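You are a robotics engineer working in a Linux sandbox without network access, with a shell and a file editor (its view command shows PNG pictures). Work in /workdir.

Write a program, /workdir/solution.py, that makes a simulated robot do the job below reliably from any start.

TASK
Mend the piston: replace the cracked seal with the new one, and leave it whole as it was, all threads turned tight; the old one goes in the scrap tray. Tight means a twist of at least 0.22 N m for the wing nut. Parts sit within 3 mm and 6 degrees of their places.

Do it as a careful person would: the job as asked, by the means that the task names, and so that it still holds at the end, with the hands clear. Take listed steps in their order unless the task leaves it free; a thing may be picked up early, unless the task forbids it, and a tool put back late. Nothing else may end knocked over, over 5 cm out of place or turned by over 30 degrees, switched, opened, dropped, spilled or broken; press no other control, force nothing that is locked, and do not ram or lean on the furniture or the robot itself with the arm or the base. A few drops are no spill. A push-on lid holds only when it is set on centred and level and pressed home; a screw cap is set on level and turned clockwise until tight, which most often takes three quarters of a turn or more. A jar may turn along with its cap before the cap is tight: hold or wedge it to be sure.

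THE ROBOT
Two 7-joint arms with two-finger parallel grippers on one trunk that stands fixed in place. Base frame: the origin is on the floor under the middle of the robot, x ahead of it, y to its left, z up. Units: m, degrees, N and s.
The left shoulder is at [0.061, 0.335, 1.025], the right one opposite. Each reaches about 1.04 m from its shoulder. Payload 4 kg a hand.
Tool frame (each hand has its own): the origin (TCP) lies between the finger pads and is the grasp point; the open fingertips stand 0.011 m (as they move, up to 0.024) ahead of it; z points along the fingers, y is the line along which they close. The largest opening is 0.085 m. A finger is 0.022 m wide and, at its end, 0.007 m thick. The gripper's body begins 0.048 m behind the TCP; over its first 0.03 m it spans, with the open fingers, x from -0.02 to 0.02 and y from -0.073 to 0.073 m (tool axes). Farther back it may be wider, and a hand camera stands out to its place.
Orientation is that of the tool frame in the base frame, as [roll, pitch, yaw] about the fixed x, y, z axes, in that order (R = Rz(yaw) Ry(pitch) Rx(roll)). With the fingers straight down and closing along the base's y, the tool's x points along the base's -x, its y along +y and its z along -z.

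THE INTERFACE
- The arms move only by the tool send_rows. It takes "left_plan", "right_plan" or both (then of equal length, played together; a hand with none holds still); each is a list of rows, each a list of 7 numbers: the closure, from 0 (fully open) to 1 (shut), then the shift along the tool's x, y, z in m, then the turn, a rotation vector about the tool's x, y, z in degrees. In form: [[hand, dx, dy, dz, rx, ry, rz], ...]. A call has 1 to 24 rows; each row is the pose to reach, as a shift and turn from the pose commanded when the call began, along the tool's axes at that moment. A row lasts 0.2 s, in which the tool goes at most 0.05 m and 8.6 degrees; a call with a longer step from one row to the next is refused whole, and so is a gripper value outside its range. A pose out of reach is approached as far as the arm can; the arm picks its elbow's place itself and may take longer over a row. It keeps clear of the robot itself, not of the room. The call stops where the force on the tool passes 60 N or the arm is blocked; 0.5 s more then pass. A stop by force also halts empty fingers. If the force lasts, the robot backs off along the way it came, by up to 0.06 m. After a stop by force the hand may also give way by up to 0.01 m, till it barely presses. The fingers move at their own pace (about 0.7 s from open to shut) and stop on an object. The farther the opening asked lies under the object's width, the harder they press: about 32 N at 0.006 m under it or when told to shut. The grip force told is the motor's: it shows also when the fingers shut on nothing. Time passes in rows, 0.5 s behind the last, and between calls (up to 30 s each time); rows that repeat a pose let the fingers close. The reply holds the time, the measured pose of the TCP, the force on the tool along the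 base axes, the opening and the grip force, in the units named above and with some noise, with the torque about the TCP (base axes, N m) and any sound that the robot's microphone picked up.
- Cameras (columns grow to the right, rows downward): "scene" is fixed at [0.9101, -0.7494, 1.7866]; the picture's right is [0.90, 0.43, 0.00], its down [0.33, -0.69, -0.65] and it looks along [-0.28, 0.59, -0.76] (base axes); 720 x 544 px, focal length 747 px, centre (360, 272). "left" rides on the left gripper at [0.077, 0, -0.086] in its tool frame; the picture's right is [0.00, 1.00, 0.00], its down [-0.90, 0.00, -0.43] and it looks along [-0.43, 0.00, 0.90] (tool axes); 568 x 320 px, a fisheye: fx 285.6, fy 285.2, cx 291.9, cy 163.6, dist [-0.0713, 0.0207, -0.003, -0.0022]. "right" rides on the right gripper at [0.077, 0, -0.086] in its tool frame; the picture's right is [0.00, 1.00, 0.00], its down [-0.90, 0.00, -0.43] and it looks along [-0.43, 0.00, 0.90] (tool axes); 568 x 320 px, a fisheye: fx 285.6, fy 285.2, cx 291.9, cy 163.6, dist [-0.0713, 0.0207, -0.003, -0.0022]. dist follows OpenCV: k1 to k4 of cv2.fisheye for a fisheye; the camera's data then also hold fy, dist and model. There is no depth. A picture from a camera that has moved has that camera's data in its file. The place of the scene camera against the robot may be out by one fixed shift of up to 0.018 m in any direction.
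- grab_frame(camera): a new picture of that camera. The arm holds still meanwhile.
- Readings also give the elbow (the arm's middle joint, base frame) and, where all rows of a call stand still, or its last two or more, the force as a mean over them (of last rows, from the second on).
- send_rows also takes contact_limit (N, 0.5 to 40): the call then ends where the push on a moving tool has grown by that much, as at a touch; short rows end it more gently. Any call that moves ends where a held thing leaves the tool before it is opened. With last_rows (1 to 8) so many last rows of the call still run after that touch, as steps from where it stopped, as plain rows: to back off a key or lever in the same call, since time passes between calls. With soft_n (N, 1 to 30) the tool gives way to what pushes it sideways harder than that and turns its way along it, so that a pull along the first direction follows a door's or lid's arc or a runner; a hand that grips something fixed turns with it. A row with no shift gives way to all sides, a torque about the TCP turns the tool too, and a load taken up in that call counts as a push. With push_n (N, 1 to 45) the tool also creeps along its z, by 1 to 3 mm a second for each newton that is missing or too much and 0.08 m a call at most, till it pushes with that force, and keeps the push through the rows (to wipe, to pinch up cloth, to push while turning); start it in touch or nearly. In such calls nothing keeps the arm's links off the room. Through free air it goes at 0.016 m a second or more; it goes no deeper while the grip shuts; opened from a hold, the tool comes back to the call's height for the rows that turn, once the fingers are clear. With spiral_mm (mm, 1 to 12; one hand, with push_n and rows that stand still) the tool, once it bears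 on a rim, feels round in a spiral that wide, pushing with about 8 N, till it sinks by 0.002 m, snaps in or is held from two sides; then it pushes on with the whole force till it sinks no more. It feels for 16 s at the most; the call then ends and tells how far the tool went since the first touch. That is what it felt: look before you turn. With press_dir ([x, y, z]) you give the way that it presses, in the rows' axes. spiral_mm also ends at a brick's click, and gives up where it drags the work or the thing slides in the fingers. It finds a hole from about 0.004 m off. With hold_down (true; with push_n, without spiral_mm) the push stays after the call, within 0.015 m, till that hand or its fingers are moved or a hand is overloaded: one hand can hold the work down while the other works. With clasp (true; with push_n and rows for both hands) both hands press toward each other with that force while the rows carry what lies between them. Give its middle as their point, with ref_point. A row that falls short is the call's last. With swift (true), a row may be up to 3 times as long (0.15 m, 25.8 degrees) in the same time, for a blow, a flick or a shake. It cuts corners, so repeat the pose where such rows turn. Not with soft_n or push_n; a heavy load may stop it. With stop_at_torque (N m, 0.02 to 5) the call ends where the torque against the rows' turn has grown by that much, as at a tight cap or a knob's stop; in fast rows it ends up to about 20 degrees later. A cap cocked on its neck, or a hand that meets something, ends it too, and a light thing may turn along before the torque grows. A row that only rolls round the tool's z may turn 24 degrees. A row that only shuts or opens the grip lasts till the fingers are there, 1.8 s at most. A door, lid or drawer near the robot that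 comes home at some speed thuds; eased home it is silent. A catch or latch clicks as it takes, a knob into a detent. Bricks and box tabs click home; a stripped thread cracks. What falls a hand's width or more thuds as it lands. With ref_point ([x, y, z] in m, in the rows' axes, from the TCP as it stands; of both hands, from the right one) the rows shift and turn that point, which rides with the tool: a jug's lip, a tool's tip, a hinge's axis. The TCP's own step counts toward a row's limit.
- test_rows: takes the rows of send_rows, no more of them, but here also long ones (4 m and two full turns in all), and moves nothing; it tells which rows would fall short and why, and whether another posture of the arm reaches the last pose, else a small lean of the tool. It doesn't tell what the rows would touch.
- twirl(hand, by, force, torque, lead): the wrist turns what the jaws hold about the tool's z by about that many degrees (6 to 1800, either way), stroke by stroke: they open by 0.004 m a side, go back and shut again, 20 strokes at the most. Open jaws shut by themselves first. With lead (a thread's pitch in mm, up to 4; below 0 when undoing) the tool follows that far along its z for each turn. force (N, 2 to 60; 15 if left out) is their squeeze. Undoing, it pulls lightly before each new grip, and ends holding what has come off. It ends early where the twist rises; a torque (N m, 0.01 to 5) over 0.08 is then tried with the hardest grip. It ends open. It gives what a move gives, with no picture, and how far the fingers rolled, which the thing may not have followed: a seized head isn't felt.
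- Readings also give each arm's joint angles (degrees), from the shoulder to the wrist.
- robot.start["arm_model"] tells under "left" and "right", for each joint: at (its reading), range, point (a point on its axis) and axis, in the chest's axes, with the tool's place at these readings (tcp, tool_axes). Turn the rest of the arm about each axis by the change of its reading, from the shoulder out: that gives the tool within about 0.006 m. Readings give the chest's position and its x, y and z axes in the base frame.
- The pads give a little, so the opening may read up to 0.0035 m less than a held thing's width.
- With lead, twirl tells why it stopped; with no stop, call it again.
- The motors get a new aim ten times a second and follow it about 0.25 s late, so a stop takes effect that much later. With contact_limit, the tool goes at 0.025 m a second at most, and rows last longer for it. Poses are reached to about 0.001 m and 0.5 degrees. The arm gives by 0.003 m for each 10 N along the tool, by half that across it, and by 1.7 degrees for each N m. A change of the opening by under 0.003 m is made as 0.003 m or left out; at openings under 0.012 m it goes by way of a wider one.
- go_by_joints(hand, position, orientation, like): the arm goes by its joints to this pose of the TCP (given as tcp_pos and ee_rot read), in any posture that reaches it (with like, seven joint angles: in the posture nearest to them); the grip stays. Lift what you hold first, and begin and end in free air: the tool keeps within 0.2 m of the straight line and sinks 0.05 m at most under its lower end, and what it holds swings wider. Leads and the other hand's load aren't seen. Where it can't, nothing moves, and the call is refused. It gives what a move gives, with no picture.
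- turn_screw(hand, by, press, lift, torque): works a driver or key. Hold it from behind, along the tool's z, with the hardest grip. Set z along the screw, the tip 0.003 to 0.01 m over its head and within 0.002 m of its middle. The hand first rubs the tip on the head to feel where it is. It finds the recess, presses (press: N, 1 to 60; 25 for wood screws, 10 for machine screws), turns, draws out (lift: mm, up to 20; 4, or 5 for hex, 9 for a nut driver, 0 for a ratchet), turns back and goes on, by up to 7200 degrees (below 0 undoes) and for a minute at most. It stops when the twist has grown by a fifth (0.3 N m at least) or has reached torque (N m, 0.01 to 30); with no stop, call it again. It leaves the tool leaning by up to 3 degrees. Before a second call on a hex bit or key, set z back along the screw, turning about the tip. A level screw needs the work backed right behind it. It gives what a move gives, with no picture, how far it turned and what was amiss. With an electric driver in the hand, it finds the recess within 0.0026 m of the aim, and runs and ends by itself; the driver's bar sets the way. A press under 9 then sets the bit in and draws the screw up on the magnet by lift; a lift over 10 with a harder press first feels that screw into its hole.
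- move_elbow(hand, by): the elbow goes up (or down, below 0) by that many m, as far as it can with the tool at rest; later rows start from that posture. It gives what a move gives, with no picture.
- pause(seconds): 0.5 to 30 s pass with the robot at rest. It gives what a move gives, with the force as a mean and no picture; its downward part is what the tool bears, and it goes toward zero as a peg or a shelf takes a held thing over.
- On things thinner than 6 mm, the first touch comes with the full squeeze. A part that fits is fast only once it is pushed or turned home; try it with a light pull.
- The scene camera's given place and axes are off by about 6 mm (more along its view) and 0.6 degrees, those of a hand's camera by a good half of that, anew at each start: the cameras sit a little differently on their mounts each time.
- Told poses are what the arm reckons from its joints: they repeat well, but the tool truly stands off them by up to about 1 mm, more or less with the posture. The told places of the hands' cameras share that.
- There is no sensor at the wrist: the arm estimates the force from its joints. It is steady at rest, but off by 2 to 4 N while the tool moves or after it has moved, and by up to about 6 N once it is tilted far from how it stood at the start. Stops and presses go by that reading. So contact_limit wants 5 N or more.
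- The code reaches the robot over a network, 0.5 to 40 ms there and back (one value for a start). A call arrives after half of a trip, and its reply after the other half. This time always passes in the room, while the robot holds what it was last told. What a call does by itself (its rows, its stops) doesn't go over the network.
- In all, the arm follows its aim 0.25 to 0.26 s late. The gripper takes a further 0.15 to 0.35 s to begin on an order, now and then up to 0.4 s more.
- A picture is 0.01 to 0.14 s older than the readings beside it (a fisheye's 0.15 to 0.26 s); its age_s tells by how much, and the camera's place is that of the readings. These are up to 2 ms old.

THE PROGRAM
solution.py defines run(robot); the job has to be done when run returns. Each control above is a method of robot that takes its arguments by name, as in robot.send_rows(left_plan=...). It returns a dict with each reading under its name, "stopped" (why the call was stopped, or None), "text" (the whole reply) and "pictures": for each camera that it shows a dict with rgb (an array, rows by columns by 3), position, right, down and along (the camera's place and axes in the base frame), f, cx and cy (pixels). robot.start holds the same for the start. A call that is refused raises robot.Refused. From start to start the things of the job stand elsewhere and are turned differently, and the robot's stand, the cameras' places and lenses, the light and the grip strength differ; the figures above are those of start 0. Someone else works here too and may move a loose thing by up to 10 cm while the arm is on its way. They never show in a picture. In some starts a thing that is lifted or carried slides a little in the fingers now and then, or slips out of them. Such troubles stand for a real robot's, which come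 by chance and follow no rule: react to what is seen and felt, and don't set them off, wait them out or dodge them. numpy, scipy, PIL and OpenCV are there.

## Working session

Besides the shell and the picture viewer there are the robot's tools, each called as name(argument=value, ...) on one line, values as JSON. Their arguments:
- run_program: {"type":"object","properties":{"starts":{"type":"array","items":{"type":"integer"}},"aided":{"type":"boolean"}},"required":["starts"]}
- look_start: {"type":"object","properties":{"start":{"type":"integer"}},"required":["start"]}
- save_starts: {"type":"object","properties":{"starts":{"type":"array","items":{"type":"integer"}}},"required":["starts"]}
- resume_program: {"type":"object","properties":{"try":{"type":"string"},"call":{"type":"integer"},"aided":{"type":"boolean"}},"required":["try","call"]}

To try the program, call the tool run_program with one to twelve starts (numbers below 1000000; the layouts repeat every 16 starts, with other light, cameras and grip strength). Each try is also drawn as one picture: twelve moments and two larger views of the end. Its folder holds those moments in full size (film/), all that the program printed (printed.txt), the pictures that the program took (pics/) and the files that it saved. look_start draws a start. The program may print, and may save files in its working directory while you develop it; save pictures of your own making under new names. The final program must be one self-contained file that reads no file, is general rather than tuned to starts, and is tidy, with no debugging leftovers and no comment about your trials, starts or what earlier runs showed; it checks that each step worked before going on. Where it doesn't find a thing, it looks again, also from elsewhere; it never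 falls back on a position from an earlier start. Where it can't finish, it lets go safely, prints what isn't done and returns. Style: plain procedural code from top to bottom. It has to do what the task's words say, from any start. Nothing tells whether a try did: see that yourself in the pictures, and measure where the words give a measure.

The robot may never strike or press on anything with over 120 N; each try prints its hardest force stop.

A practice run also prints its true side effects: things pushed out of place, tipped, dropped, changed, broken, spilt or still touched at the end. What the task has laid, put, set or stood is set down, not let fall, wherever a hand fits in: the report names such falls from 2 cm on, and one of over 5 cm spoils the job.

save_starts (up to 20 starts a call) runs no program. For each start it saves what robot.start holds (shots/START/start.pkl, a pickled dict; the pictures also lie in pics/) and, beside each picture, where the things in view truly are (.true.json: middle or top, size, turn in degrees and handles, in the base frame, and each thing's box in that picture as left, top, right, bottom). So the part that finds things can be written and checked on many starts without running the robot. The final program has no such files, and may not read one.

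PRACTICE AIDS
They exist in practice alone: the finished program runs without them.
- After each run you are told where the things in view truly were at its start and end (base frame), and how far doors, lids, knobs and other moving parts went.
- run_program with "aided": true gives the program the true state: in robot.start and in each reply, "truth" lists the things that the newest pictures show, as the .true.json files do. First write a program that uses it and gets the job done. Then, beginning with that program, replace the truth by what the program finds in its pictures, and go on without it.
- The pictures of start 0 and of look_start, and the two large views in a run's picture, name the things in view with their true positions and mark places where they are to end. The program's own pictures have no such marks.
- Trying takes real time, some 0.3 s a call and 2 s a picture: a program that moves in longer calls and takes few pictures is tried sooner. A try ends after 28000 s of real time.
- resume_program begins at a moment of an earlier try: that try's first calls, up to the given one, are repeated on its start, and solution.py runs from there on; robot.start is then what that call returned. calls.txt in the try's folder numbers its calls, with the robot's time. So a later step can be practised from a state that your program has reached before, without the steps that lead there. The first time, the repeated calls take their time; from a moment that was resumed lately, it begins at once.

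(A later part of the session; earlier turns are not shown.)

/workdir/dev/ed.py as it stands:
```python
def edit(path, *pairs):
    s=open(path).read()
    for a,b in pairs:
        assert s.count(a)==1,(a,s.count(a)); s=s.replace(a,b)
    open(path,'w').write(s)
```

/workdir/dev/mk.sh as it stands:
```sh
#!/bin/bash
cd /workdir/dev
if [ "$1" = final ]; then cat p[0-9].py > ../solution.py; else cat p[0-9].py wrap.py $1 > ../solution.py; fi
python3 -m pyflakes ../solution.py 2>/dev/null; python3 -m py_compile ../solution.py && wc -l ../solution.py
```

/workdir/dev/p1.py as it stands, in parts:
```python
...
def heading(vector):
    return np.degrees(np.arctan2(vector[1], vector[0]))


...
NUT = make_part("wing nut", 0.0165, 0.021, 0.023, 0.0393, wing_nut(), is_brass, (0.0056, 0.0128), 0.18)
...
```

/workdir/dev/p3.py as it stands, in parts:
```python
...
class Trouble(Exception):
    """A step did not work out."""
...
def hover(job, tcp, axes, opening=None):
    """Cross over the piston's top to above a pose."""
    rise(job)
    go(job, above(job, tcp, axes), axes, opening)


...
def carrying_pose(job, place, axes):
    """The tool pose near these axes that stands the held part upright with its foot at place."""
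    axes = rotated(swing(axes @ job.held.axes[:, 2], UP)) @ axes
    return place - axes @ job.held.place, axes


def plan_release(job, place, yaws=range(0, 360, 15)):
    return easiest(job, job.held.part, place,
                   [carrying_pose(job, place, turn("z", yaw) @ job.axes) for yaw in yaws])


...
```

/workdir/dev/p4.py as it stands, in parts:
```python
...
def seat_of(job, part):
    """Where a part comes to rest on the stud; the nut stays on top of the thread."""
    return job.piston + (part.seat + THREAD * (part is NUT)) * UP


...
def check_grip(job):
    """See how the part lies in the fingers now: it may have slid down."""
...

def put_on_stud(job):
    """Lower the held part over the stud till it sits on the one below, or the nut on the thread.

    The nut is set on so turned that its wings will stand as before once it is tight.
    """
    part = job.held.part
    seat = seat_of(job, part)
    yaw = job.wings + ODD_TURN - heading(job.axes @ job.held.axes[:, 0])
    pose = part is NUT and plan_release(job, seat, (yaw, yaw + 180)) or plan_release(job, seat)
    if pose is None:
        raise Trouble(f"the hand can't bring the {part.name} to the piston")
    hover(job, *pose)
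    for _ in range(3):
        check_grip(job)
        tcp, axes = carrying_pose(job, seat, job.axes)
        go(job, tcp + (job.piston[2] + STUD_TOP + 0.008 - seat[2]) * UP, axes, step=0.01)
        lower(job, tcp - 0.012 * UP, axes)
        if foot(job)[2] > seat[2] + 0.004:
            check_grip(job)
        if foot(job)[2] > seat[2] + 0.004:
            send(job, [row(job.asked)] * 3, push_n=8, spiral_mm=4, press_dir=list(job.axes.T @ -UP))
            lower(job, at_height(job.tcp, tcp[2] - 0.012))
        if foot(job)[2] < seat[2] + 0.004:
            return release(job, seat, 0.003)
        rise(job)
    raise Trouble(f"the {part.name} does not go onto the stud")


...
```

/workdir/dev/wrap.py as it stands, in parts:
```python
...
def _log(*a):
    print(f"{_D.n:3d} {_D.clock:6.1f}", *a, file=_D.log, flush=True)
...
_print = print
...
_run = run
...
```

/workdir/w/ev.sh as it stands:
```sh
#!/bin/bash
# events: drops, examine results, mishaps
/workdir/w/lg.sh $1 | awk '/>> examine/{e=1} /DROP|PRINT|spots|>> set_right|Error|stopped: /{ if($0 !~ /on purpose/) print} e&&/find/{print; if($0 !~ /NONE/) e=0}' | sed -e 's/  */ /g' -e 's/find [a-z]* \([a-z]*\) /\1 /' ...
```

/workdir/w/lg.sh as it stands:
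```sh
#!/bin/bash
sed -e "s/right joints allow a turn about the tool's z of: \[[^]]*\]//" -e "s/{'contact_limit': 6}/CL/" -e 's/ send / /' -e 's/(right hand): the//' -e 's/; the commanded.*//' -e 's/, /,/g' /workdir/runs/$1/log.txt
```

```bash
cd /workdir/w; ./lg.sh 033_start1001 | grep -v paus | sed -e 's/ F \(\[[^]]*\]\) Mz/ \1 Mz/' -e 's/ j567.*\] *stopped/ stopped/' -e 's/ j567.*//' -e "s/{'stop_at_torque': 0.3}/ST/" | cut -c1-125 | awk '/>> put_on_stud/{n=19} n>0{print; n--; next} /find wing|PRINT|>> tighten|nut height|stopped/{print}' | head -100
```

```text
  5  447.4    find wing nut [633.0,-180.2,720.5] err [0.0,-0.2,0.0] tilt 0 yaw 168 true (-12.0,0) score 0.49 0.1s
 10  456.5 >> put_on_stud
 11  460.8  [712.3,-109.8,911.3] [-179.8,0.1,16.6] w 0.0168 [1.3,0.4,0.0] Mz 0.06
 13  461.8    find wing nut [712.0,-109.7,883.2] err [-0.1,0.2,0.7] tilt 0 yaw 17 true (-163.0,0) score 0.27 0.1s
 14  462.8  [713.6,-110.6,892.5] [-179.8,0.0,16.6] w 0.0168 [1.4,-0.4,-0.4] Mz 0.08
 15  464.8 CL [713.2,-109.9,876.3] [-179.8,0.1,16.6] w 0.0168 [1.0,0.8,-0.3] Mz 0.17 stopped in row 7  force on the tool chan
 16  465.9  [713.2,-109.9,876.3] [-179.8,0.1,16.6] w 0.0289 [1.4,0.7,-0.5] Mz 0.17
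 17  467.0  [713.3,-110.1,931.5] [-179.8,0.1,16.6] w 0.0289 [1.0,0.2,-0.7] Mz 0.09
 19  468.0    find wing nut [712.8,-110.1,849.8] err [0.8,-0.1,1.3] tilt 0 yaw 17 true (-163.0,0) score 0.36 0.1s
 19  468.0 >> screw_nut
 20  469.4  [712.1,-110.4,907.7] [-179.8,0.1,16.1] w 0.0534 [0.9,-0.1,0.4] Mz 0.11
 21  471.5 CL [712.9,-109.5,877.5] [179.7,0.2,16.6] w 0.0534 [0.2,1.2,0.2] Mz 0.18
 22  472.8  [712.9,-109.6,877.4] [179.7,0.2,16.6] w 0.0164 [0.3,0.7,0.4] Mz 0.19
 23  473.6 ST [713.1,-110.2,877.6] [179.9,0.2,-5.6] w 0.0164 [0.6,-0.1,0.8] Mz 0.09
 24  479.3  [713.2,-110.0,877.6] [-179.6,0.0,174.2] w 0.0164 [0.4,0.1,0.4] Mz 0.11
 25  482.7 ST [712.6,-109.7,877.1] [-180.0,0.1,-6.0] w 0.0164 [1.2,-0.1,0.0] Mz 0.17
 26  488.1  [713.0,-110.3,877.6] [-179.9,0.0,173.9] w 0.0164 [1.8,0.6,-0.3] Mz 0.09
 27  491.5 ST [712.5,-109.7,876.8] [179.8,0.0,-6.0] w 0.0164 [1.3,-0.4,0.0] Mz 0.25
 28  496.9  [712.5,-110.1,876.4] [-179.8,0.1,174.0] w 0.0164 [1.8,0.1,-0.1] Mz -0.01
 29  503.1 ST [712.5,-109.9,875.9] [179.8,0.0,-6.0] w 0.0164 [-0.3,-0.4,-0.3] Mz 0.0
 49  594.7 ST [712.4,-110.3,870.6] [-179.7,-0.1,117.3] w 0.0152 [1.1,-0.4,-0.4] Mz 0.09 stopped in row 3  torque grew by the 
 49  594.7 >> tighten
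 69  620.6    find wing nut [712.4,-110.5,841.2] err [0.4,-0.5,0.7] tilt 0 yaw 107 true (108.0,0) score 0.33 0.8s
 69  620.6    nut height -0.0
 69  620.6 PRINT The wing nut is tight,but its wings do not stand as before.
 79  637.0    find wing nut [712.3,-110.6,840.8] err [0.3,-0.6,0.3] tilt 0 yaw 108 true (108.0,0) score 0.3 0.5s
 79  637.0    nut height -0.7
116  776.0 >> put_on_stud
117  777.0  [712.2,-109.9,910.9] [179.7,-0.1,174.2] w 0.0152 [0.9,-0.2,-0.7] Mz 0.06
118  780.5  [712.1,-111.4,911.1] [179.7,0.1,57.8] w 0.0152 [1.0,1.1,-0.4] Mz -0.03
120  781.5    find wing nut [712.2,-110.8,882.7] err [0.2,0.3,1.2] tilt 0 yaw -145 true (35.0,1) score 0.27 0.0s
121  782.5  [711.2,-110.9,892.0] [179.7,0.1,58.0] w 0.0152 [1.2,0.6,0.1] Mz 0.1
122  784.4 CL [712.3,-110.6,877.5] [-179.9,-0.3,57.5] w 0.0152 [1.4,1.3,0.4] Mz 0.08 stopped in row 7  force on the tool chan
123  785.5  [711.0,-110.7,877.2] [-179.9,-0.2,57.5] w 0.0277 [1.5,1.2,0.1] Mz 0.09
124  786.8  [710.9,-109.6,932.4] [-179.9,-0.3,57.5] w 0.0277 [1.0,-0.2,-0.3] Mz 0.11
126  787.8    find wing nut [712.5,-110.1,849.5] err [0.5,-0.1,1.0] tilt 0 yaw 35 true (35.0,0) score 0.4 0.1s
126  787.8 >> screw_nut
127  789.1  [712.0,-111.6,910.3] [-179.9,-0.1,35.5] w 0.0542 [1.7,0.3,1.0] Mz 0.2
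128  789.8  [712.1,-109.6,908.1] [179.8,-0.1,35.1] w 0.0542 [1.6,-0.7,0.1] Mz 0.13
129  791.9 CL [712.0,-110.3,877.1] [179.8,0.0,35.2] w 0.0542 [1.4,-0.1,0.5] Mz 0.01
130  793.6  [712.0,-110.8,877.2] [179.8,0.0,35.2] w 0.0164 [1.6,-0.1,0.5] Mz -0.01
131  794.7 ST [712.0,-110.7,877.1] [-179.8,0.2,-5.9] w 0.0164 [2.1,0.9,0.5] Mz -0.01
132  800.5  [712.4,-110.4,877.2] [179.9,0.1,174.0] w 0.0164 [0.6,0.3,-1.6] Mz 0.02
133  803.8 ST [712.5,-110.6,876.6] [-179.9,-0.1,-5.9] w 0.0164 [0.4,0.8,0.5] Mz 0.04
134  809.2  [712.0,-110.7,876.4] [180.0,0.1,174.0] w 0.0164 [1.5,-0.7,-0.6] Mz 0.16
135  812.8 ST [712.4,-110.4,875.9] [-179.8,0.1,-6.1] w 0.0164 [2.4,-0.2,-0.4] Mz 0.05
157  910.7 ST [712.0,-110.2,869.6] [179.9,-0.1,136.5] w 0.0152 [0.6,0.1,0.5] Mz 0.02 stopped in row 2  torque grew by the amo
157  910.7 >> tighten
177  936.2    find wing nut [712.3,-110.5,840.9] err [0.3,-0.5,0.4] tilt 0 yaw 127 true (-53.0,0) score 0.39 0.6s
177  936.2    nut height 0.2
177  936.2 PRINT The wing nut is tight,but its wings do not stand as before.
187  952.3    find wing nut [712.5,-110.3,841.3] err [0.5,-0.3,0.8] tilt 0 yaw 127 true (-53.0,0) score 0.39 0.7s
187  952.3    nut height -1.1
224 1092.7 >> put_on_stud
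225 1093.7  [713.3,-110.1,911.1] [180.0,-0.1,174.3] w 0.0152 [1.3,0.2,-1.7] Mz 0.16
226 1097.2  [713.3,-110.6,910.9] [-179.9,-0.1,57.6] w 0.0152 [1.3,0.4,-0.7] Mz -0.02
228 1098.2    find wing nut [713.3,-110.2,882.1] err [0.4,0.8,1.6] tilt 0 yaw -144 true (-145.0,1) score 0.32 0.0s
229 1099.2  [712.4,-110.5,893.4] [-179.9,-0.1,57.5] w 0.0152 [1.0,-0.2,1.1] Mz 0.06
230 1101.1 CL [713.1,-109.7,878.2] [-179.9,-0.1,57.5] w 0.0152 [0.1,0.1,1.2] Mz -0.02 stopped in row 7  force on the tool cha
231 1102.2  [713.4,-110.5,878.4] [-179.8,-0.1,57.5] w 0.0273 [0.5,0.3,0.6] Mz -0.03
232 1103.4  [712.9,-109.9,932.5] [-179.8,-0.1,57.5] w 0.0273 [2.1,-0.6,-0.9] Mz 0.07
234 1104.4    find wing nut [712.9,-109.6,850.4] err [0.9,0.4,1.9] tilt 0 yaw 36 true (-144.0,0) score 0.41 0.1s
234 1104.4 >> screw_nut
235 1105.9  [713.2,-110.9,912.0] [179.8,-0.3,35.6] w 0.0542 [1.0,0.3,-0.6] Mz 0.08
236 1106.6  [713.4,-110.2,907.6] [179.9,0.2,36.2] w 0.0542 [1.4,0.6,-0.2] Mz 0.06
237 1108.7 CL [712.8,-110.3,878.1] [-179.6,0.1,35.7] w 0.0542 [0.5,-0.1,-0.2] Mz 0.17
238 1110.2  [712.8,-110.3,878.3] [-179.6,0.1,35.7] w 0.0164 [0.3,-0.1,-0.1] Mz 0.17
239 1111.4 ST [712.6,-110.4,878.2] [-179.9,0.2,-6.2] w 0.0164 [0.5,-0.4,0.0] Mz 0.04
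240 1117.4  [712.8,-110.4,878.8] [179.9,0.0,174.1] w 0.016 [0.8,-0.3,0.2] Mz 0.03
241 1120.7 ST [712.5,-110.5,878.3] [-179.8,0.1,-6.0] w 0.016 [0.3,-1.4,1.7] Mz 0.19
242 1126.2  [713.0,-110.3,878.0] [179.6,-0.1,174.3] w 0.016 [2.6,-0.4,0.0] Mz -0.03
243 1131.8 ST [712.6,-110.4,877.6] [-179.8,0.1,-5.7] w 0.016 [-0.1,-0.6,-0.2] Mz 0.06
265 1234.7 ST [712.8,-110.4,871.2] [-179.8,-0.2,122.6] w 0.0152 [0.9,-0.8,-0.8] Mz 0.0 stopped in row 3  torque grew by the a
265 1234.7 >> tighten
283 1257.4    find wing nut [712.3,-110.3,841.2] err [0.3,-0.3,0.7] tilt 0 yaw 121 true (121.0,0) score 0.36 0.7s
283 1257.4    nut height 0.0
283 1257.4 PRINT The wing nut is tight,but its wings do not stand as before.
283 1257.4 PRINT True
```

```bash
cd /workdir/dev; python3 - <<'E'
from ed import edit
edit('p4.py',
('''def put_on_stud(job):
    """Lower the held part over the stud till it sits on the one below, or the nut on the thread.

    The nut is set on so turned that its wings will stand as before once it is tight.
    """
    part = job.held.part
    seat = seat_of(job, part)
    yaw = job.wings + ODD_TURN - heading(job.axes @ job.held.axes[:, 0])
    pose = part is NUT and plan_release(job, seat, (yaw, yaw + 180)) or plan_release(job, seat)
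    if pose is None:
        raise Trouble(f"the hand can't bring the {part.name} to the piston")
    hover(job, *pose)
    for _ in range(3):
        check_grip(job)
        tcp, axes = carrying_pose(job, seat, job.axes)
''','''def plan_seating(job, part, seat):
    """The nut is set on so turned that its wings will stand as before once it is tight."""
    yaw = job.wings + ODD_TURN - heading(job.axes @ job.held.axes[:, 0])
    pose = part is NUT and plan_release(job, seat, (yaw, yaw + 180)) or plan_release(job, seat)
    if pose is None:
        raise Trouble(f"the hand can't bring the {part.name} to the piston")
    return pose


def put_on_stud(job):
    """Lower the held part over the stud till it sits on the one below, or the nut on the thread."""
    part = job.held.part
    seat = seat_of(job, part)
    hover(job, *plan_seating(job, part, seat))
    for _ in range(3):
        check_grip(job)
        tcp, axes = plan_seating(job, part, seat)
'''))
E
cat > t8.py <<'E'

def _test(robot):
    global ODD_TURN
    import os
    real = screw_nut
    if int(robot.start["pictures"]["right"]["rgb"].sum()) % 4 == 0:
        ODD_TURN = 70
        _log("PRINT wrong ODD_TURN on purpose"); _print("wrong ODD_TURN on purpose")
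    def once(job):
        global ODD_TURN
        ODD_TURN = 101
        real(job)
    globals()["screw_nut"] = once
    _run(robot)
E
./mk.sh t8.py
```

```text
1339 ../solution.py
```

run_program(starts=[73,74,75,76,77,78,79,80,81,82,85,89], aided=true)

```text
start 73: the program ran to its end; ended at 545 s after 283 calls; force stops 0; side effects: none; picture: runs/034_start73/film.png
truly, at the start (base frame, m): new seal middle [0.768, -0.324, 0.729], turned 156.0 degrees; backing plate middle [0.712, -0.11, 0.825], turned -43.0 degrees; spacer sleeve middle [0.712, -0.11, 0.835], turned -43.0 degrees; wing nut middle [0.712, -0.11, 0.852], turned -43.0 degrees; cracked seal middle [0.712, -0.11, 0.811], turned -43.0 degrees; scrap top [0.538, 0.011, 0.724], turned -43.0 degrees; scrap tray middle [0.538, 0.011, 0.731], turned -43.0 degrees; piston body middle [0.712, -0.11, 0.791], turned -43.0 degrees
truly, at the end (base frame, m): new seal middle [0.713, -0.111, 0.811], turned 150.0 degrees; backing plate middle [0.712, -0.11, 0.824], turned -51.0 degrees; spacer sleeve middle [0.712, -0.11, 0.835], turned -53.0 degrees; wing nut middle [0.712, -0.11, 0.852], turned -45.0 degrees; cracked seal middle [0.538, 0.014, 0.733], turned -44.0 degrees; scrap top [0.538, 0.011, 0.724], turned -43.0 degrees; piston body middle [0.712, -0.11, 0.791], turned -45.0 degrees; scrap tray middle [0.538, 0.011, 0.731], turned -43.0 degrees
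The piston has its new seal, and the cracked one lies in the scrap tray.
calls 283 clock 544.6 real 1364

start 74: the program ran to its end; ended at 551 s after 289 calls; force stops 0; side effects: none; picture: runs/034_start74/film.png
truly, at the start (base frame, m): new seal middle [0.741, -0.189, 0.729], turned -144.0 degrees; backing plate middle [0.677, -0.075, 0.825], turned -43.0 degrees; spacer sleeve middle [0.677, -0.075, 0.835], turned -43.0 degrees; wing nut middle [0.677, -0.075, 0.852], turned -43.0 degrees; cracked seal middle [0.677, -0.075, 0.811], turned -43.0 degrees; scrap top [0.503, 0.047, 0.724], turned -43.0 degrees; scrap tray middle [0.503, 0.047, 0.731], turned -43.0 degrees; piston body middle [0.677, -0.075, 0.791], turned -43.0 degrees
truly, at the end (base frame, m): new seal middle [0.677, -0.076, 0.811], turned -150.0 degrees; backing plate middle [0.676, -0.075, 0.824], turned -51.0 degrees; spacer sleeve middle [0.677, -0.075, 0.835], turned -68.0 degrees; wing nut middle [0.677, -0.075, 0.852], turned 138.0 degrees; cracked seal middle [0.502, 0.05, 0.733], turned -117.0 degrees; scrap top [0.503, 0.047, 0.724], turned -43.0 degrees; piston body middle [0.677, -0.075, 0.791], turned -45.0 degrees
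The piston has its new seal, and the cracked one lies in the scrap tray.
calls 289 clock 550.7 real 1382

start 75: the program ran to its end; ended at 526 s after 281 calls; force stops 0; side effects: none; picture: runs/034_start75/film.png
truly, at the start (base frame, m): new seal middle [0.605, -0.129, 0.729], turned -81.0 degrees; backing plate middle [0.677, -0.075, 0.825], turned -43.0 degrees; spacer sleeve middle [0.677, -0.075, 0.835], turned -43.0 degrees; wing nut middle [0.677, -0.075, 0.852], turned -43.0 degrees; cracked seal middle [0.677, -0.075, 0.811], turned -43.0 degrees; scrap top [0.503, 0.046, 0.724], turned -43.0 degrees; scrap tray middle [0.503, 0.046, 0.731], turned -43.0 degrees; piston body middle [0.677, -0.075, 0.791], turned -43.0 degrees
truly, at the end (base frame, m): new seal middle [0.676, -0.075, 0.811], turned -85.0 degrees; backing plate middle [0.678, -0.076, 0.824], turned -80.0 degrees; spacer sleeve middle [0.677, -0.075, 0.835], turned -50.0 degrees; wing nut middle [0.677, -0.075, 0.852], turned 137.0 degrees; cracked seal middle [0.502, 0.049, 0.733], turned -103.0 degrees; scrap top [0.503, 0.046, 0.724], turned -43.0 degrees; piston body middle [0.677, -0.075, 0.791], turned -45.0 degrees
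The piston has its new seal, and the cracked one lies in the scrap tray.
calls 281 clock 526.0 real 1233

start 76: the program ran to its end; ended at 547 s after 289 calls; force stops 0; side effects: none; picture: runs/034_start76/film.png
truly, at the start (base frame, m): new seal middle [0.694, -0.273, 0.729], turned 88.0 degrees; backing plate middle [0.677, -0.075, 0.825], turned -43.0 degrees; spacer sleeve middle [0.677, -0.075, 0.835], turned -43.0 degrees; wing nut middle [0.677, -0.075, 0.852], turned -43.0 degrees; cracked seal middle [0.677, -0.075, 0.811], turned -43.0 degrees; scrap top [0.503, 0.047, 0.724], turned -43.0 degrees; piston body middle [0.677, -0.075, 0.791], turned -43.0 degrees; scrap tray middle [0.503, 0.047, 0.731], turned -43.0 degrees
truly, at the end (base frame, m): new seal middle [0.677, -0.075, 0.811], turned 91.0 degrees; backing plate middle [0.677, -0.075, 0.824], turned -69.0 degrees; spacer sleeve middle [0.677, -0.075, 0.835], turned -52.0 degrees; wing nut middle [0.677, -0.075, 0.852], turned 136.0 degrees; cracked seal middle [0.503, 0.049, 0.733], turned -28.0 degrees; scrap top [0.503, 0.047, 0.724], turned -43.0 degrees; piston body middle [0.677, -0.075, 0.791], turned -45.0 degrees
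The piston has its new seal, and the cracked one lies in the scrap tray.
calls 289 clock 546.6 real 1269

start 77: the program ran to its end; ended at 927 s after 450 calls; force stops 0; side effects: none; picture: runs/034_start77/film.png
truly, at the start (base frame, m): new seal middle [0.775, -0.186, 0.729], turned 59.0 degrees; backing plate middle [0.677, -0.075, 0.825], turned -43.0 degrees; spacer sleeve middle [0.677, -0.075, 0.835], turned -43.0 degrees; wing nut middle [0.677, -0.075, 0.852], turned -43.0 degrees; cracked seal middle [0.677, -0.075, 0.811], turned -43.0 degrees; scrap top [0.503, 0.047, 0.724], turned -43.0 degrees; scrap tray middle [0.503, 0.047, 0.731], turned -43.0 degrees; piston leaflet middle [0.807, 0.185, 0.853], turned -42.0 degrees
truly, at the end (base frame, m): new seal middle [0.677, -0.075, 0.811], turned 51.0 degrees; backing plate middle [0.676, -0.075, 0.824], turned -57.0 degrees; spacer sleeve middle [0.677, -0.075, 0.835], turned -55.0 degrees; wing nut middle [0.677, -0.075, 0.852], turned -45.0 degrees; cracked seal middle [0.503, 0.05, 0.733], turned -43.0 degrees; scrap top [0.503, 0.047, 0.724], turned -43.0 degrees; piston body middle [0.677, -0.075, 0.791], turned -45.0 degrees
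wrong ODD_TURN on purpose
The wing nut is tight, but its wings do not stand as before.
The piston has its new seal, and the cracked one lies in the scrap tray.
calls 450 clock 926.9 real 2290

start 78: the program ran to its end; ended at 837 s after 392 calls; force stops 0; side effects: none; picture: runs/034_start78/film.png
truly, at the start (base frame, m): new seal middle [0.617, -0.004, 0.729], turned 28.0 degrees; backing plate middle [0.677, -0.075, 0.825], turned -43.0 degrees; spacer sleeve middle [0.677, -0.075, 0.835], turned -43.0 degrees; wing nut middle [0.677, -0.075, 0.852], turned -43.0 degrees; cracked seal middle [0.677, -0.075, 0.811], turned -43.0 degrees; scrap top [0.503, 0.047, 0.724], turned -43.0 degrees; piston body middle [0.677, -0.075, 0.791], turned -43.0 degrees; scrap tray middle [0.503, 0.047, 0.731], turned -43.0 degrees
truly, at the end (base frame, m): new seal middle [0.677, -0.076, 0.811], turned 20.0 degrees; backing plate middle [0.677, -0.075, 0.824], turned -58.0 degrees; spacer sleeve middle [0.677, -0.075, 0.835], turned -58.0 degrees; wing nut middle [0.677, -0.075, 0.852], turned 139.0 degrees; cracked seal middle [0.502, 0.049, 0.733], turned -134.0 degrees; scrap top [0.503, 0.047, 0.724], turned -43.0 degrees; piston body middle [0.677, -0.075, 0.791], turned -45.0 degrees
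wrong ODD_TURN on purpose
The wing nut is tight, but its wings do not stand as before.
The piston has its new seal, and the cracked one lies in the scrap tray.
calls 392 clock 836.9 real 1912

start 79: the program ran to its end; ended at 526 s after 280 calls; force stops 0; side effects: none; picture: runs/034_start79/film.png
truly, at the start (base frame, m): new seal middle [0.762, -0.251, 0.729], turned -55.0 degrees; backing plate middle [0.677, -0.075, 0.825], turned -43.0 degrees; spacer sleeve middle [0.677, -0.075, 0.835], turned -43.0 degrees; wing nut middle [0.677, -0.075, 0.852], turned -43.0 degrees; cracked seal middle [0.677, -0.075, 0.811], turned -43.0 degrees; scrap top [0.503, 0.047, 0.724], turned -43.0 degrees; scrap tray middle [0.503, 0.047, 0.731], turned -43.0 degrees; piston body middle [0.677, -0.075, 0.791], turned -43.0 degrees; piston leaflet middle [0.797, 0.11, 0.853], turned -47.0 degrees
truly, at the end (base frame, m): new seal middle [0.677, -0.076, 0.811], turned -60.0 degrees; backing plate middle [0.676, -0.075, 0.824], turned -51.0 degrees; spacer sleeve middle [0.676, -0.075, 0.835], turned -51.0 degrees; wing nut middle [0.677, -0.075, 0.852], turned 137.0 degrees; cracked seal middle [0.505, 0.048, 0.733], turned -42.0 degrees; scrap top [0.503, 0.047, 0.724], turned -43.0 degrees; piston body middle [0.677, -0.075, 0.791], turned -45.0 degrees
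The piston has its new seal, and the cracked one lies in the scrap tray.
calls 280 clock 525.5 real 1267

start 80: the program ran to its end; ended at 542 s after 283 calls; force stops 0; side effects: none; picture: runs/034_start80/film.png
truly, at the start (base frame, m): new seal middle [0.826, -0.158, 0.729], turned 62.0 degrees; backing plate middle [0.677, -0.075, 0.825], turned -43.0 degrees; spacer sleeve middle [0.677, -0.075, 0.835], turned -43.0 degrees; wing nut middle [0.677, -0.075, 0.852], turned -43.0 degrees; cracked seal middle [0.677, -0.075, 0.811], turned -43.0 degrees; scrap top [0.503, 0.047, 0.724], turned -43.0 degrees; scrap tray middle [0.503, 0.047, 0.731], turned -43.0 degrees; piston body middle [0.677, -0.075, 0.791], turned -43.0 degrees
truly, at the end (base frame, m): new seal middle [0.677, -0.074, 0.811], turned 56.0 degrees; backing plate middle [0.677, -0.076, 0.824], turned -52.0 degrees; spacer sleeve middle [0.676, -0.075, 0.835], turned -52.0 degrees; wing nut middle [0.677, -0.075, 0.852], turned -46.0 degrees; cracked seal middle [0.501, 0.048, 0.733], turned -43.0 degrees; scrap top [0.503, 0.047, 0.724], turned -43.0 degrees; piston body middle [0.677, -0.075, 0.791], turned -45.0 degrees
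The piston has its new seal, and the cracked one lies in the scrap tray.
calls 283 clock 542.1 real 1233

start 81: the program ran to its end; ended at 540 s after 288 calls; force stops 0; side effects: none; picture: runs/034_start81/film.png
truly, at the start (base frame, m): new seal middle [0.89, -0.235, 0.729], turned -134.0 degrees; backing plate middle [0.677, -0.075, 0.825], turned -43.0 degrees; spacer sleeve middle [0.677, -0.075, 0.835], turned -43.0 degrees; wing nut middle [0.677, -0.075, 0.852], turned -43.0 degrees; cracked seal middle [0.677, -0.075, 0.811], turned -43.0 degrees; scrap top [0.503, 0.046, 0.724], turned -43.0 degrees; scrap tray middle [0.503, 0.046, 0.731], turned -43.0 degrees; piston body middle [0.677, -0.075, 0.791], turned -43.0 degrees; piston leaflet middle [0.769, 0.054, 0.853], turned -47.0 degrees
truly, at the end (base frame, m): new seal middle [0.678, -0.075, 0.811], turned -139.0 degrees; backing plate middle [0.677, -0.075, 0.824], turned -49.0 degrees; spacer sleeve middle [0.677, -0.075, 0.835], turned -52.0 degrees; wing nut middle [0.677, -0.075, 0.852], turned 135.0 degrees; cracked seal middle [0.504, 0.049, 0.733], turned -42.0 degrees; scrap top [0.503, 0.046, 0.724], turned -43.0 degrees; piston body middle [0.677, -0.075, 0.791], turned -45.0 degrees
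The piston has its new seal, and the cracked one lies in the scrap tray.
calls 288 clock 540.0 real 1291

start 82: the program ran to its end; ended at 542 s after 283 calls; force stops 0; side effects: none; picture: runs/034_start82/film.png
truly, at the start (base frame, m): new seal middle [0.599, -0.112, 0.729], turned -37.0 degrees; backing plate middle [0.712, -0.11, 0.825], turned -43.0 degrees; spacer sleeve middle [0.712, -0.11, 0.835], turned -43.0 degrees; wing nut middle [0.712, -0.11, 0.852], turned -43.0 degrees; cracked seal middle [0.712, -0.11, 0.811], turned -43.0 degrees; scrap top [0.538, 0.011, 0.724], turned -43.0 degrees; scrap tray middle [0.538, 0.011, 0.731], turned -43.0 degrees; piston body middle [0.712, -0.11, 0.791], turned -43.0 degrees; piston leaflet middle [0.863, 0.123, 0.853], turned -55.0 degrees
truly, at the end (base frame, m): new seal middle [0.713, -0.11, 0.811], turned -43.0 degrees; backing plate middle [0.712, -0.111, 0.824], turned -51.0 degrees; spacer sleeve middle [0.713, -0.11, 0.835], turned -21.0 degrees; wing nut middle [0.712, -0.11, 0.852], turned 138.0 degrees; cracked seal middle [0.541, 0.012, 0.733], turned 3.0 degrees; scrap top [0.538, 0.011, 0.724], turned -43.0 degrees; piston body middle [0.712, -0.11, 0.791], turned -45.0 degrees; scrap tray middle [0.538, 0.011, 0.731], turned -43.0 degrees
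The piston has its new seal, and the cracked one lies in the scrap tray.
calls 283 clock 542.2 real 1361

start 85: the program ran to its end; ended at 657 s after 351 calls; force stops 0; side effects: none; picture: runs/034_start85/film.png
truly, at the start (base frame, m): new seal middle [0.886, -0.248, 0.729], turned -75.0 degrees; backing plate middle [0.712, -0.11, 0.825], turned -43.0 degrees; spacer sleeve middle [0.712, -0.11, 0.835], turned -43.0 degrees; wing nut middle [0.712, -0.11, 0.852], turned -43.0 degrees; cracked seal middle [0.712, -0.11, 0.811], turned -43.0 degrees; scrap top [0.538, 0.011, 0.724], turned -43.0 degrees; scrap tray middle [0.538, 0.011, 0.731], turned -43.0 degrees; piston body middle [0.712, -0.11, 0.791], turned -43.0 degrees; piston leaflet middle [0.784, 0.063, 0.853], turned -36.0 degrees
truly, at the end (base frame, m): new seal middle [0.712, -0.11, 0.811], turned -81.0 degrees; backing plate middle [0.713, -0.111, 0.824], turned -52.0 degrees; spacer sleeve middle [0.712, -0.111, 0.835], turned -37.0 degrees; wing nut middle [0.712, -0.11, 0.852], turned 137.0 degrees; cracked seal middle [0.541, 0.011, 0.733], turned -27.0 degrees; scrap top [0.538, 0.011, 0.724], turned -43.0 degrees; piston body middle [0.712, -0.11, 0.791], turned -45.0 degrees; scrap tray middle [0.538, 0.011, 0.731], turned -43.0 degrees
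Mishap: the fingers did not get hold of the spacer sleeve.
The piston has its new seal, and the cracked one lies in the scrap tray.
calls 351 clock 657.4 real 1468

start 89: the program ran to its end; ended at 556 s after 288 calls; force stops 0; side effects: none; picture: runs/034_start89/film.png
truly, at the start (base frame, m): new seal middle [0.768, -0.324, 0.729], turned 156.0 degrees; backing plate middle [0.712, -0.11, 0.825], turned -43.0 degrees; spacer sleeve middle [0.712, -0.11, 0.835], turned -43.0 degrees; wing nut middle [0.712, -0.11, 0.852], turned -43.0 degrees; cracked seal middle [0.712, -0.11, 0.811], turned -43.0 degrees; scrap top [0.538, 0.011, 0.724], turned -43.0 degrees; piston body middle [0.712, -0.11, 0.791], turned -43.0 degrees; scrap tray middle [0.538, 0.011, 0.731], turned -43.0 degrees
truly, at the end (base frame, m): new seal middle [0.713, -0.11, 0.811], turned 151.0 degrees; backing plate middle [0.712, -0.11, 0.824], turned -51.0 degrees; spacer sleeve middle [0.712, -0.11, 0.835], turned -51.0 degrees; wing nut middle [0.712, -0.11, 0.852], turned 137.0 degrees; cracked seal middle [0.538, 0.011, 0.733], turned -43.0 degrees; scrap top [0.538, 0.011, 0.724], turned -43.0 degrees; piston body middle [0.712, -0.11, 0.791], turned -45.0 degrees; scrap tray middle [0.538, 0.011, 0.731], turned -43.0 degrees
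The piston has its new seal, and the cracked one lies in the scrap tray.
calls 288 clock 556.5 real 1270
```

```bash
cd /workdir; wc -l solution.py dev/p?.py; tail -5 solution.py; ls runs | tail -5; cd w; for s in 73 74 75 76 77 78 79 80 81 82 85 89; do echo -n "$s: "; ./lg.sh 034_start$s | awk '/>> tighten/{p=1; printf "|"} />> (unscrew|put_on)/{p=0} p&&/Mz/&&/ w 0.01/{for(i=1;i<=NF;i++) if($i=="Mz") printf " %s",$(i+1)} /nut height/{if(p) {printf " h %s", $NF; p=0}}' | tail -c 70; echo; done; for s in 77 85; do echo == $s; ./ev.sh 034_start$s; done
```

```text
  1339 solution.py
   335 dev/p1.py
   187 dev/p2.py
   211 dev/p3.py
   509 dev/p4.py
  2581 total
        global ODD_TURN
        ODD_TURN = 101
        real(job)
    globals()["screw_nut"] = once
    _run(robot)
034_start80
034_start81
034_start82
034_start85
034_start89
73: 0.02 0.06 -0.03| 0.11 0.2 0.3 0.29 0.39 0.49 0.59 0.64 0.61 0.73 h 0.2
74: .21 0.19 0.33 0.31 0.38 0.39 0.41 0.43 0.55 0.56 0.61 0.68 0.63 h -0.1
75: | 0.1 0.26 0.3 0.34 0.36 0.39 0.39 0.47 0.58 0.49 0.54 0.58 0.66 h 0.0
76: 0.21 0.16 0.31 0.28 0.11 0.08 0.22 0.36 0.51 0.53 0.59 0.39 0.73 h 0.6
77: 26 0.33 0.33 0.03| 0.32 0.44 0.57 0.55 0.61 0.78 0.77 0.83 0.93 h -0.3
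78: 9 0.1 0.1 0.12 0.23 0.12 0.25 0.26 0.36 0.32 0.39 0.48 0.42 0.51 h 0.0
79: | 0.14 0.2 0.18 0.22 0.26 0.31 0.35 0.38 0.39 0.46 0.57 0.6 h -0.2
80:  -0.06 -0.03 -0.1 -0.32| -0.14 0.27 0.14 0.26 0.13 0.36 0.45 0.4 h 0.4
81: 0.15 0.0 -0.06| 0.23 0.12 0.1 0.22 0.37 0.32 0.31 0.39 0.37 0.66 h 0.0
82: 0.07 0.17 0.05 0.22 0.16 0.12 0.24 0.44 0.33 0.4 0.41 0.56 0.51 h -0.4
85: 1 0.13 0.04 0.28 0.22 0.18 0.09 0.2 0.44 0.38 0.23 0.38 0.5 0.58 h 0.1
89: .09| 0.02 0.15 0.53 0.15 0.55 0.54 0.57 0.57 0.5 0.65 0.67 0.62 h -0.3
== 77
295 551.6 PRINT The wing nut is tight,but its wings do not stand as before.
449 923.9 PRINT The piston has its new seal,and the cracked one lies in the scrap tray.
== 85
190 337.3 PRINT Mishap: the fingers did not get hold of the spacer sleeve.
222 376.4 spots [[752.7,-185.7,733.5],[532.7,-25.7,733.5]]
237 401.0 sleeve [758.5,-184.9,721.2] err [1.5,1.1,1.2] tilt 0 yaw -10 true (-27.0,0) score 0.49 16.7s
350 653.5 PRINT The piston has its new seal,and the cracked one lies in the scrap tray.
```

```bash
cd /workdir/dev; mkdir -p old4; cp p?.py wrap.py old4/; ./mk.sh final; cd ..; awk 'length>112{print FNR": "length}' solution.py; grep -n "open(\|_log\|truth\|_test" solution.py; grep -n "#" solution.py | grep -v -- "-----" | cut -c1-130; tail -18 solution.py
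```

```text
1242 ../solution.py
25:WRIST, REACH = 0.31, 0.722  # the wrist's distance from the TCP, and its greatest from the shoulder
28:STATIONS = ((0.53, 1.06, 10), (0.5, 1.04, -8))  # x, z and lean of the sweeps over the table
66:# A shape lists points on edges, each with the edge's direction and the normals of the
67:# two faces that meet there.
158:# How a fallen part may lie: its axis' tilt, and its roll about that axis.
163:BLOCK_TOP = 0.037        # under the seal's foot
165:STACK_HEIGHT = 0.082     # of the seal's foot over the table
166:STUD_TOP = 0.054         # over the seal's foot
168:ODD_TURN = 101           # from taking the thread to tight, the nut turns this far beyond six turns
169:WING_LAG = 26            # the hand leads the nut by this much when its pads bear on the wings
170:TIGHT, FIRM = 0.4, 0.85  # N m; the reading is rough, so the least lies well over the 0.22 asked
581:            send(job, [row(opening)] * 4)  # the fingers shut if the part is gone; else it only slid
    ("put the spacer sleeve on", carry, SLEEVE, put_on_stud),
    ("screw the wing nut tight", fasten_nut),
    ("see that the cracked seal is still in the tray", check_scrap))


def run(robot):
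    job = SimpleNamespace(robot=robot, mount=np.zeros(6), asked=FULL_OPENING, cruise=0.0, held=None,
                          poses={}, touches=[], wings=None, screwed=True, mishaps=0)
    note(job, robot.start)
    for k, (_, *step) in enumerate(STEPS):
        if not persist(job, *step):
            print("Not done:", "; ".join(name for name, *_ in STEPS[k:]) + ".")
            break
    else:
        print("The piston has its new seal, and the cracked one lies in the scrap tray.")
    if not persist(job, clear_hand):
        persist(job, leave_here)
    persist(job, go_home)
```

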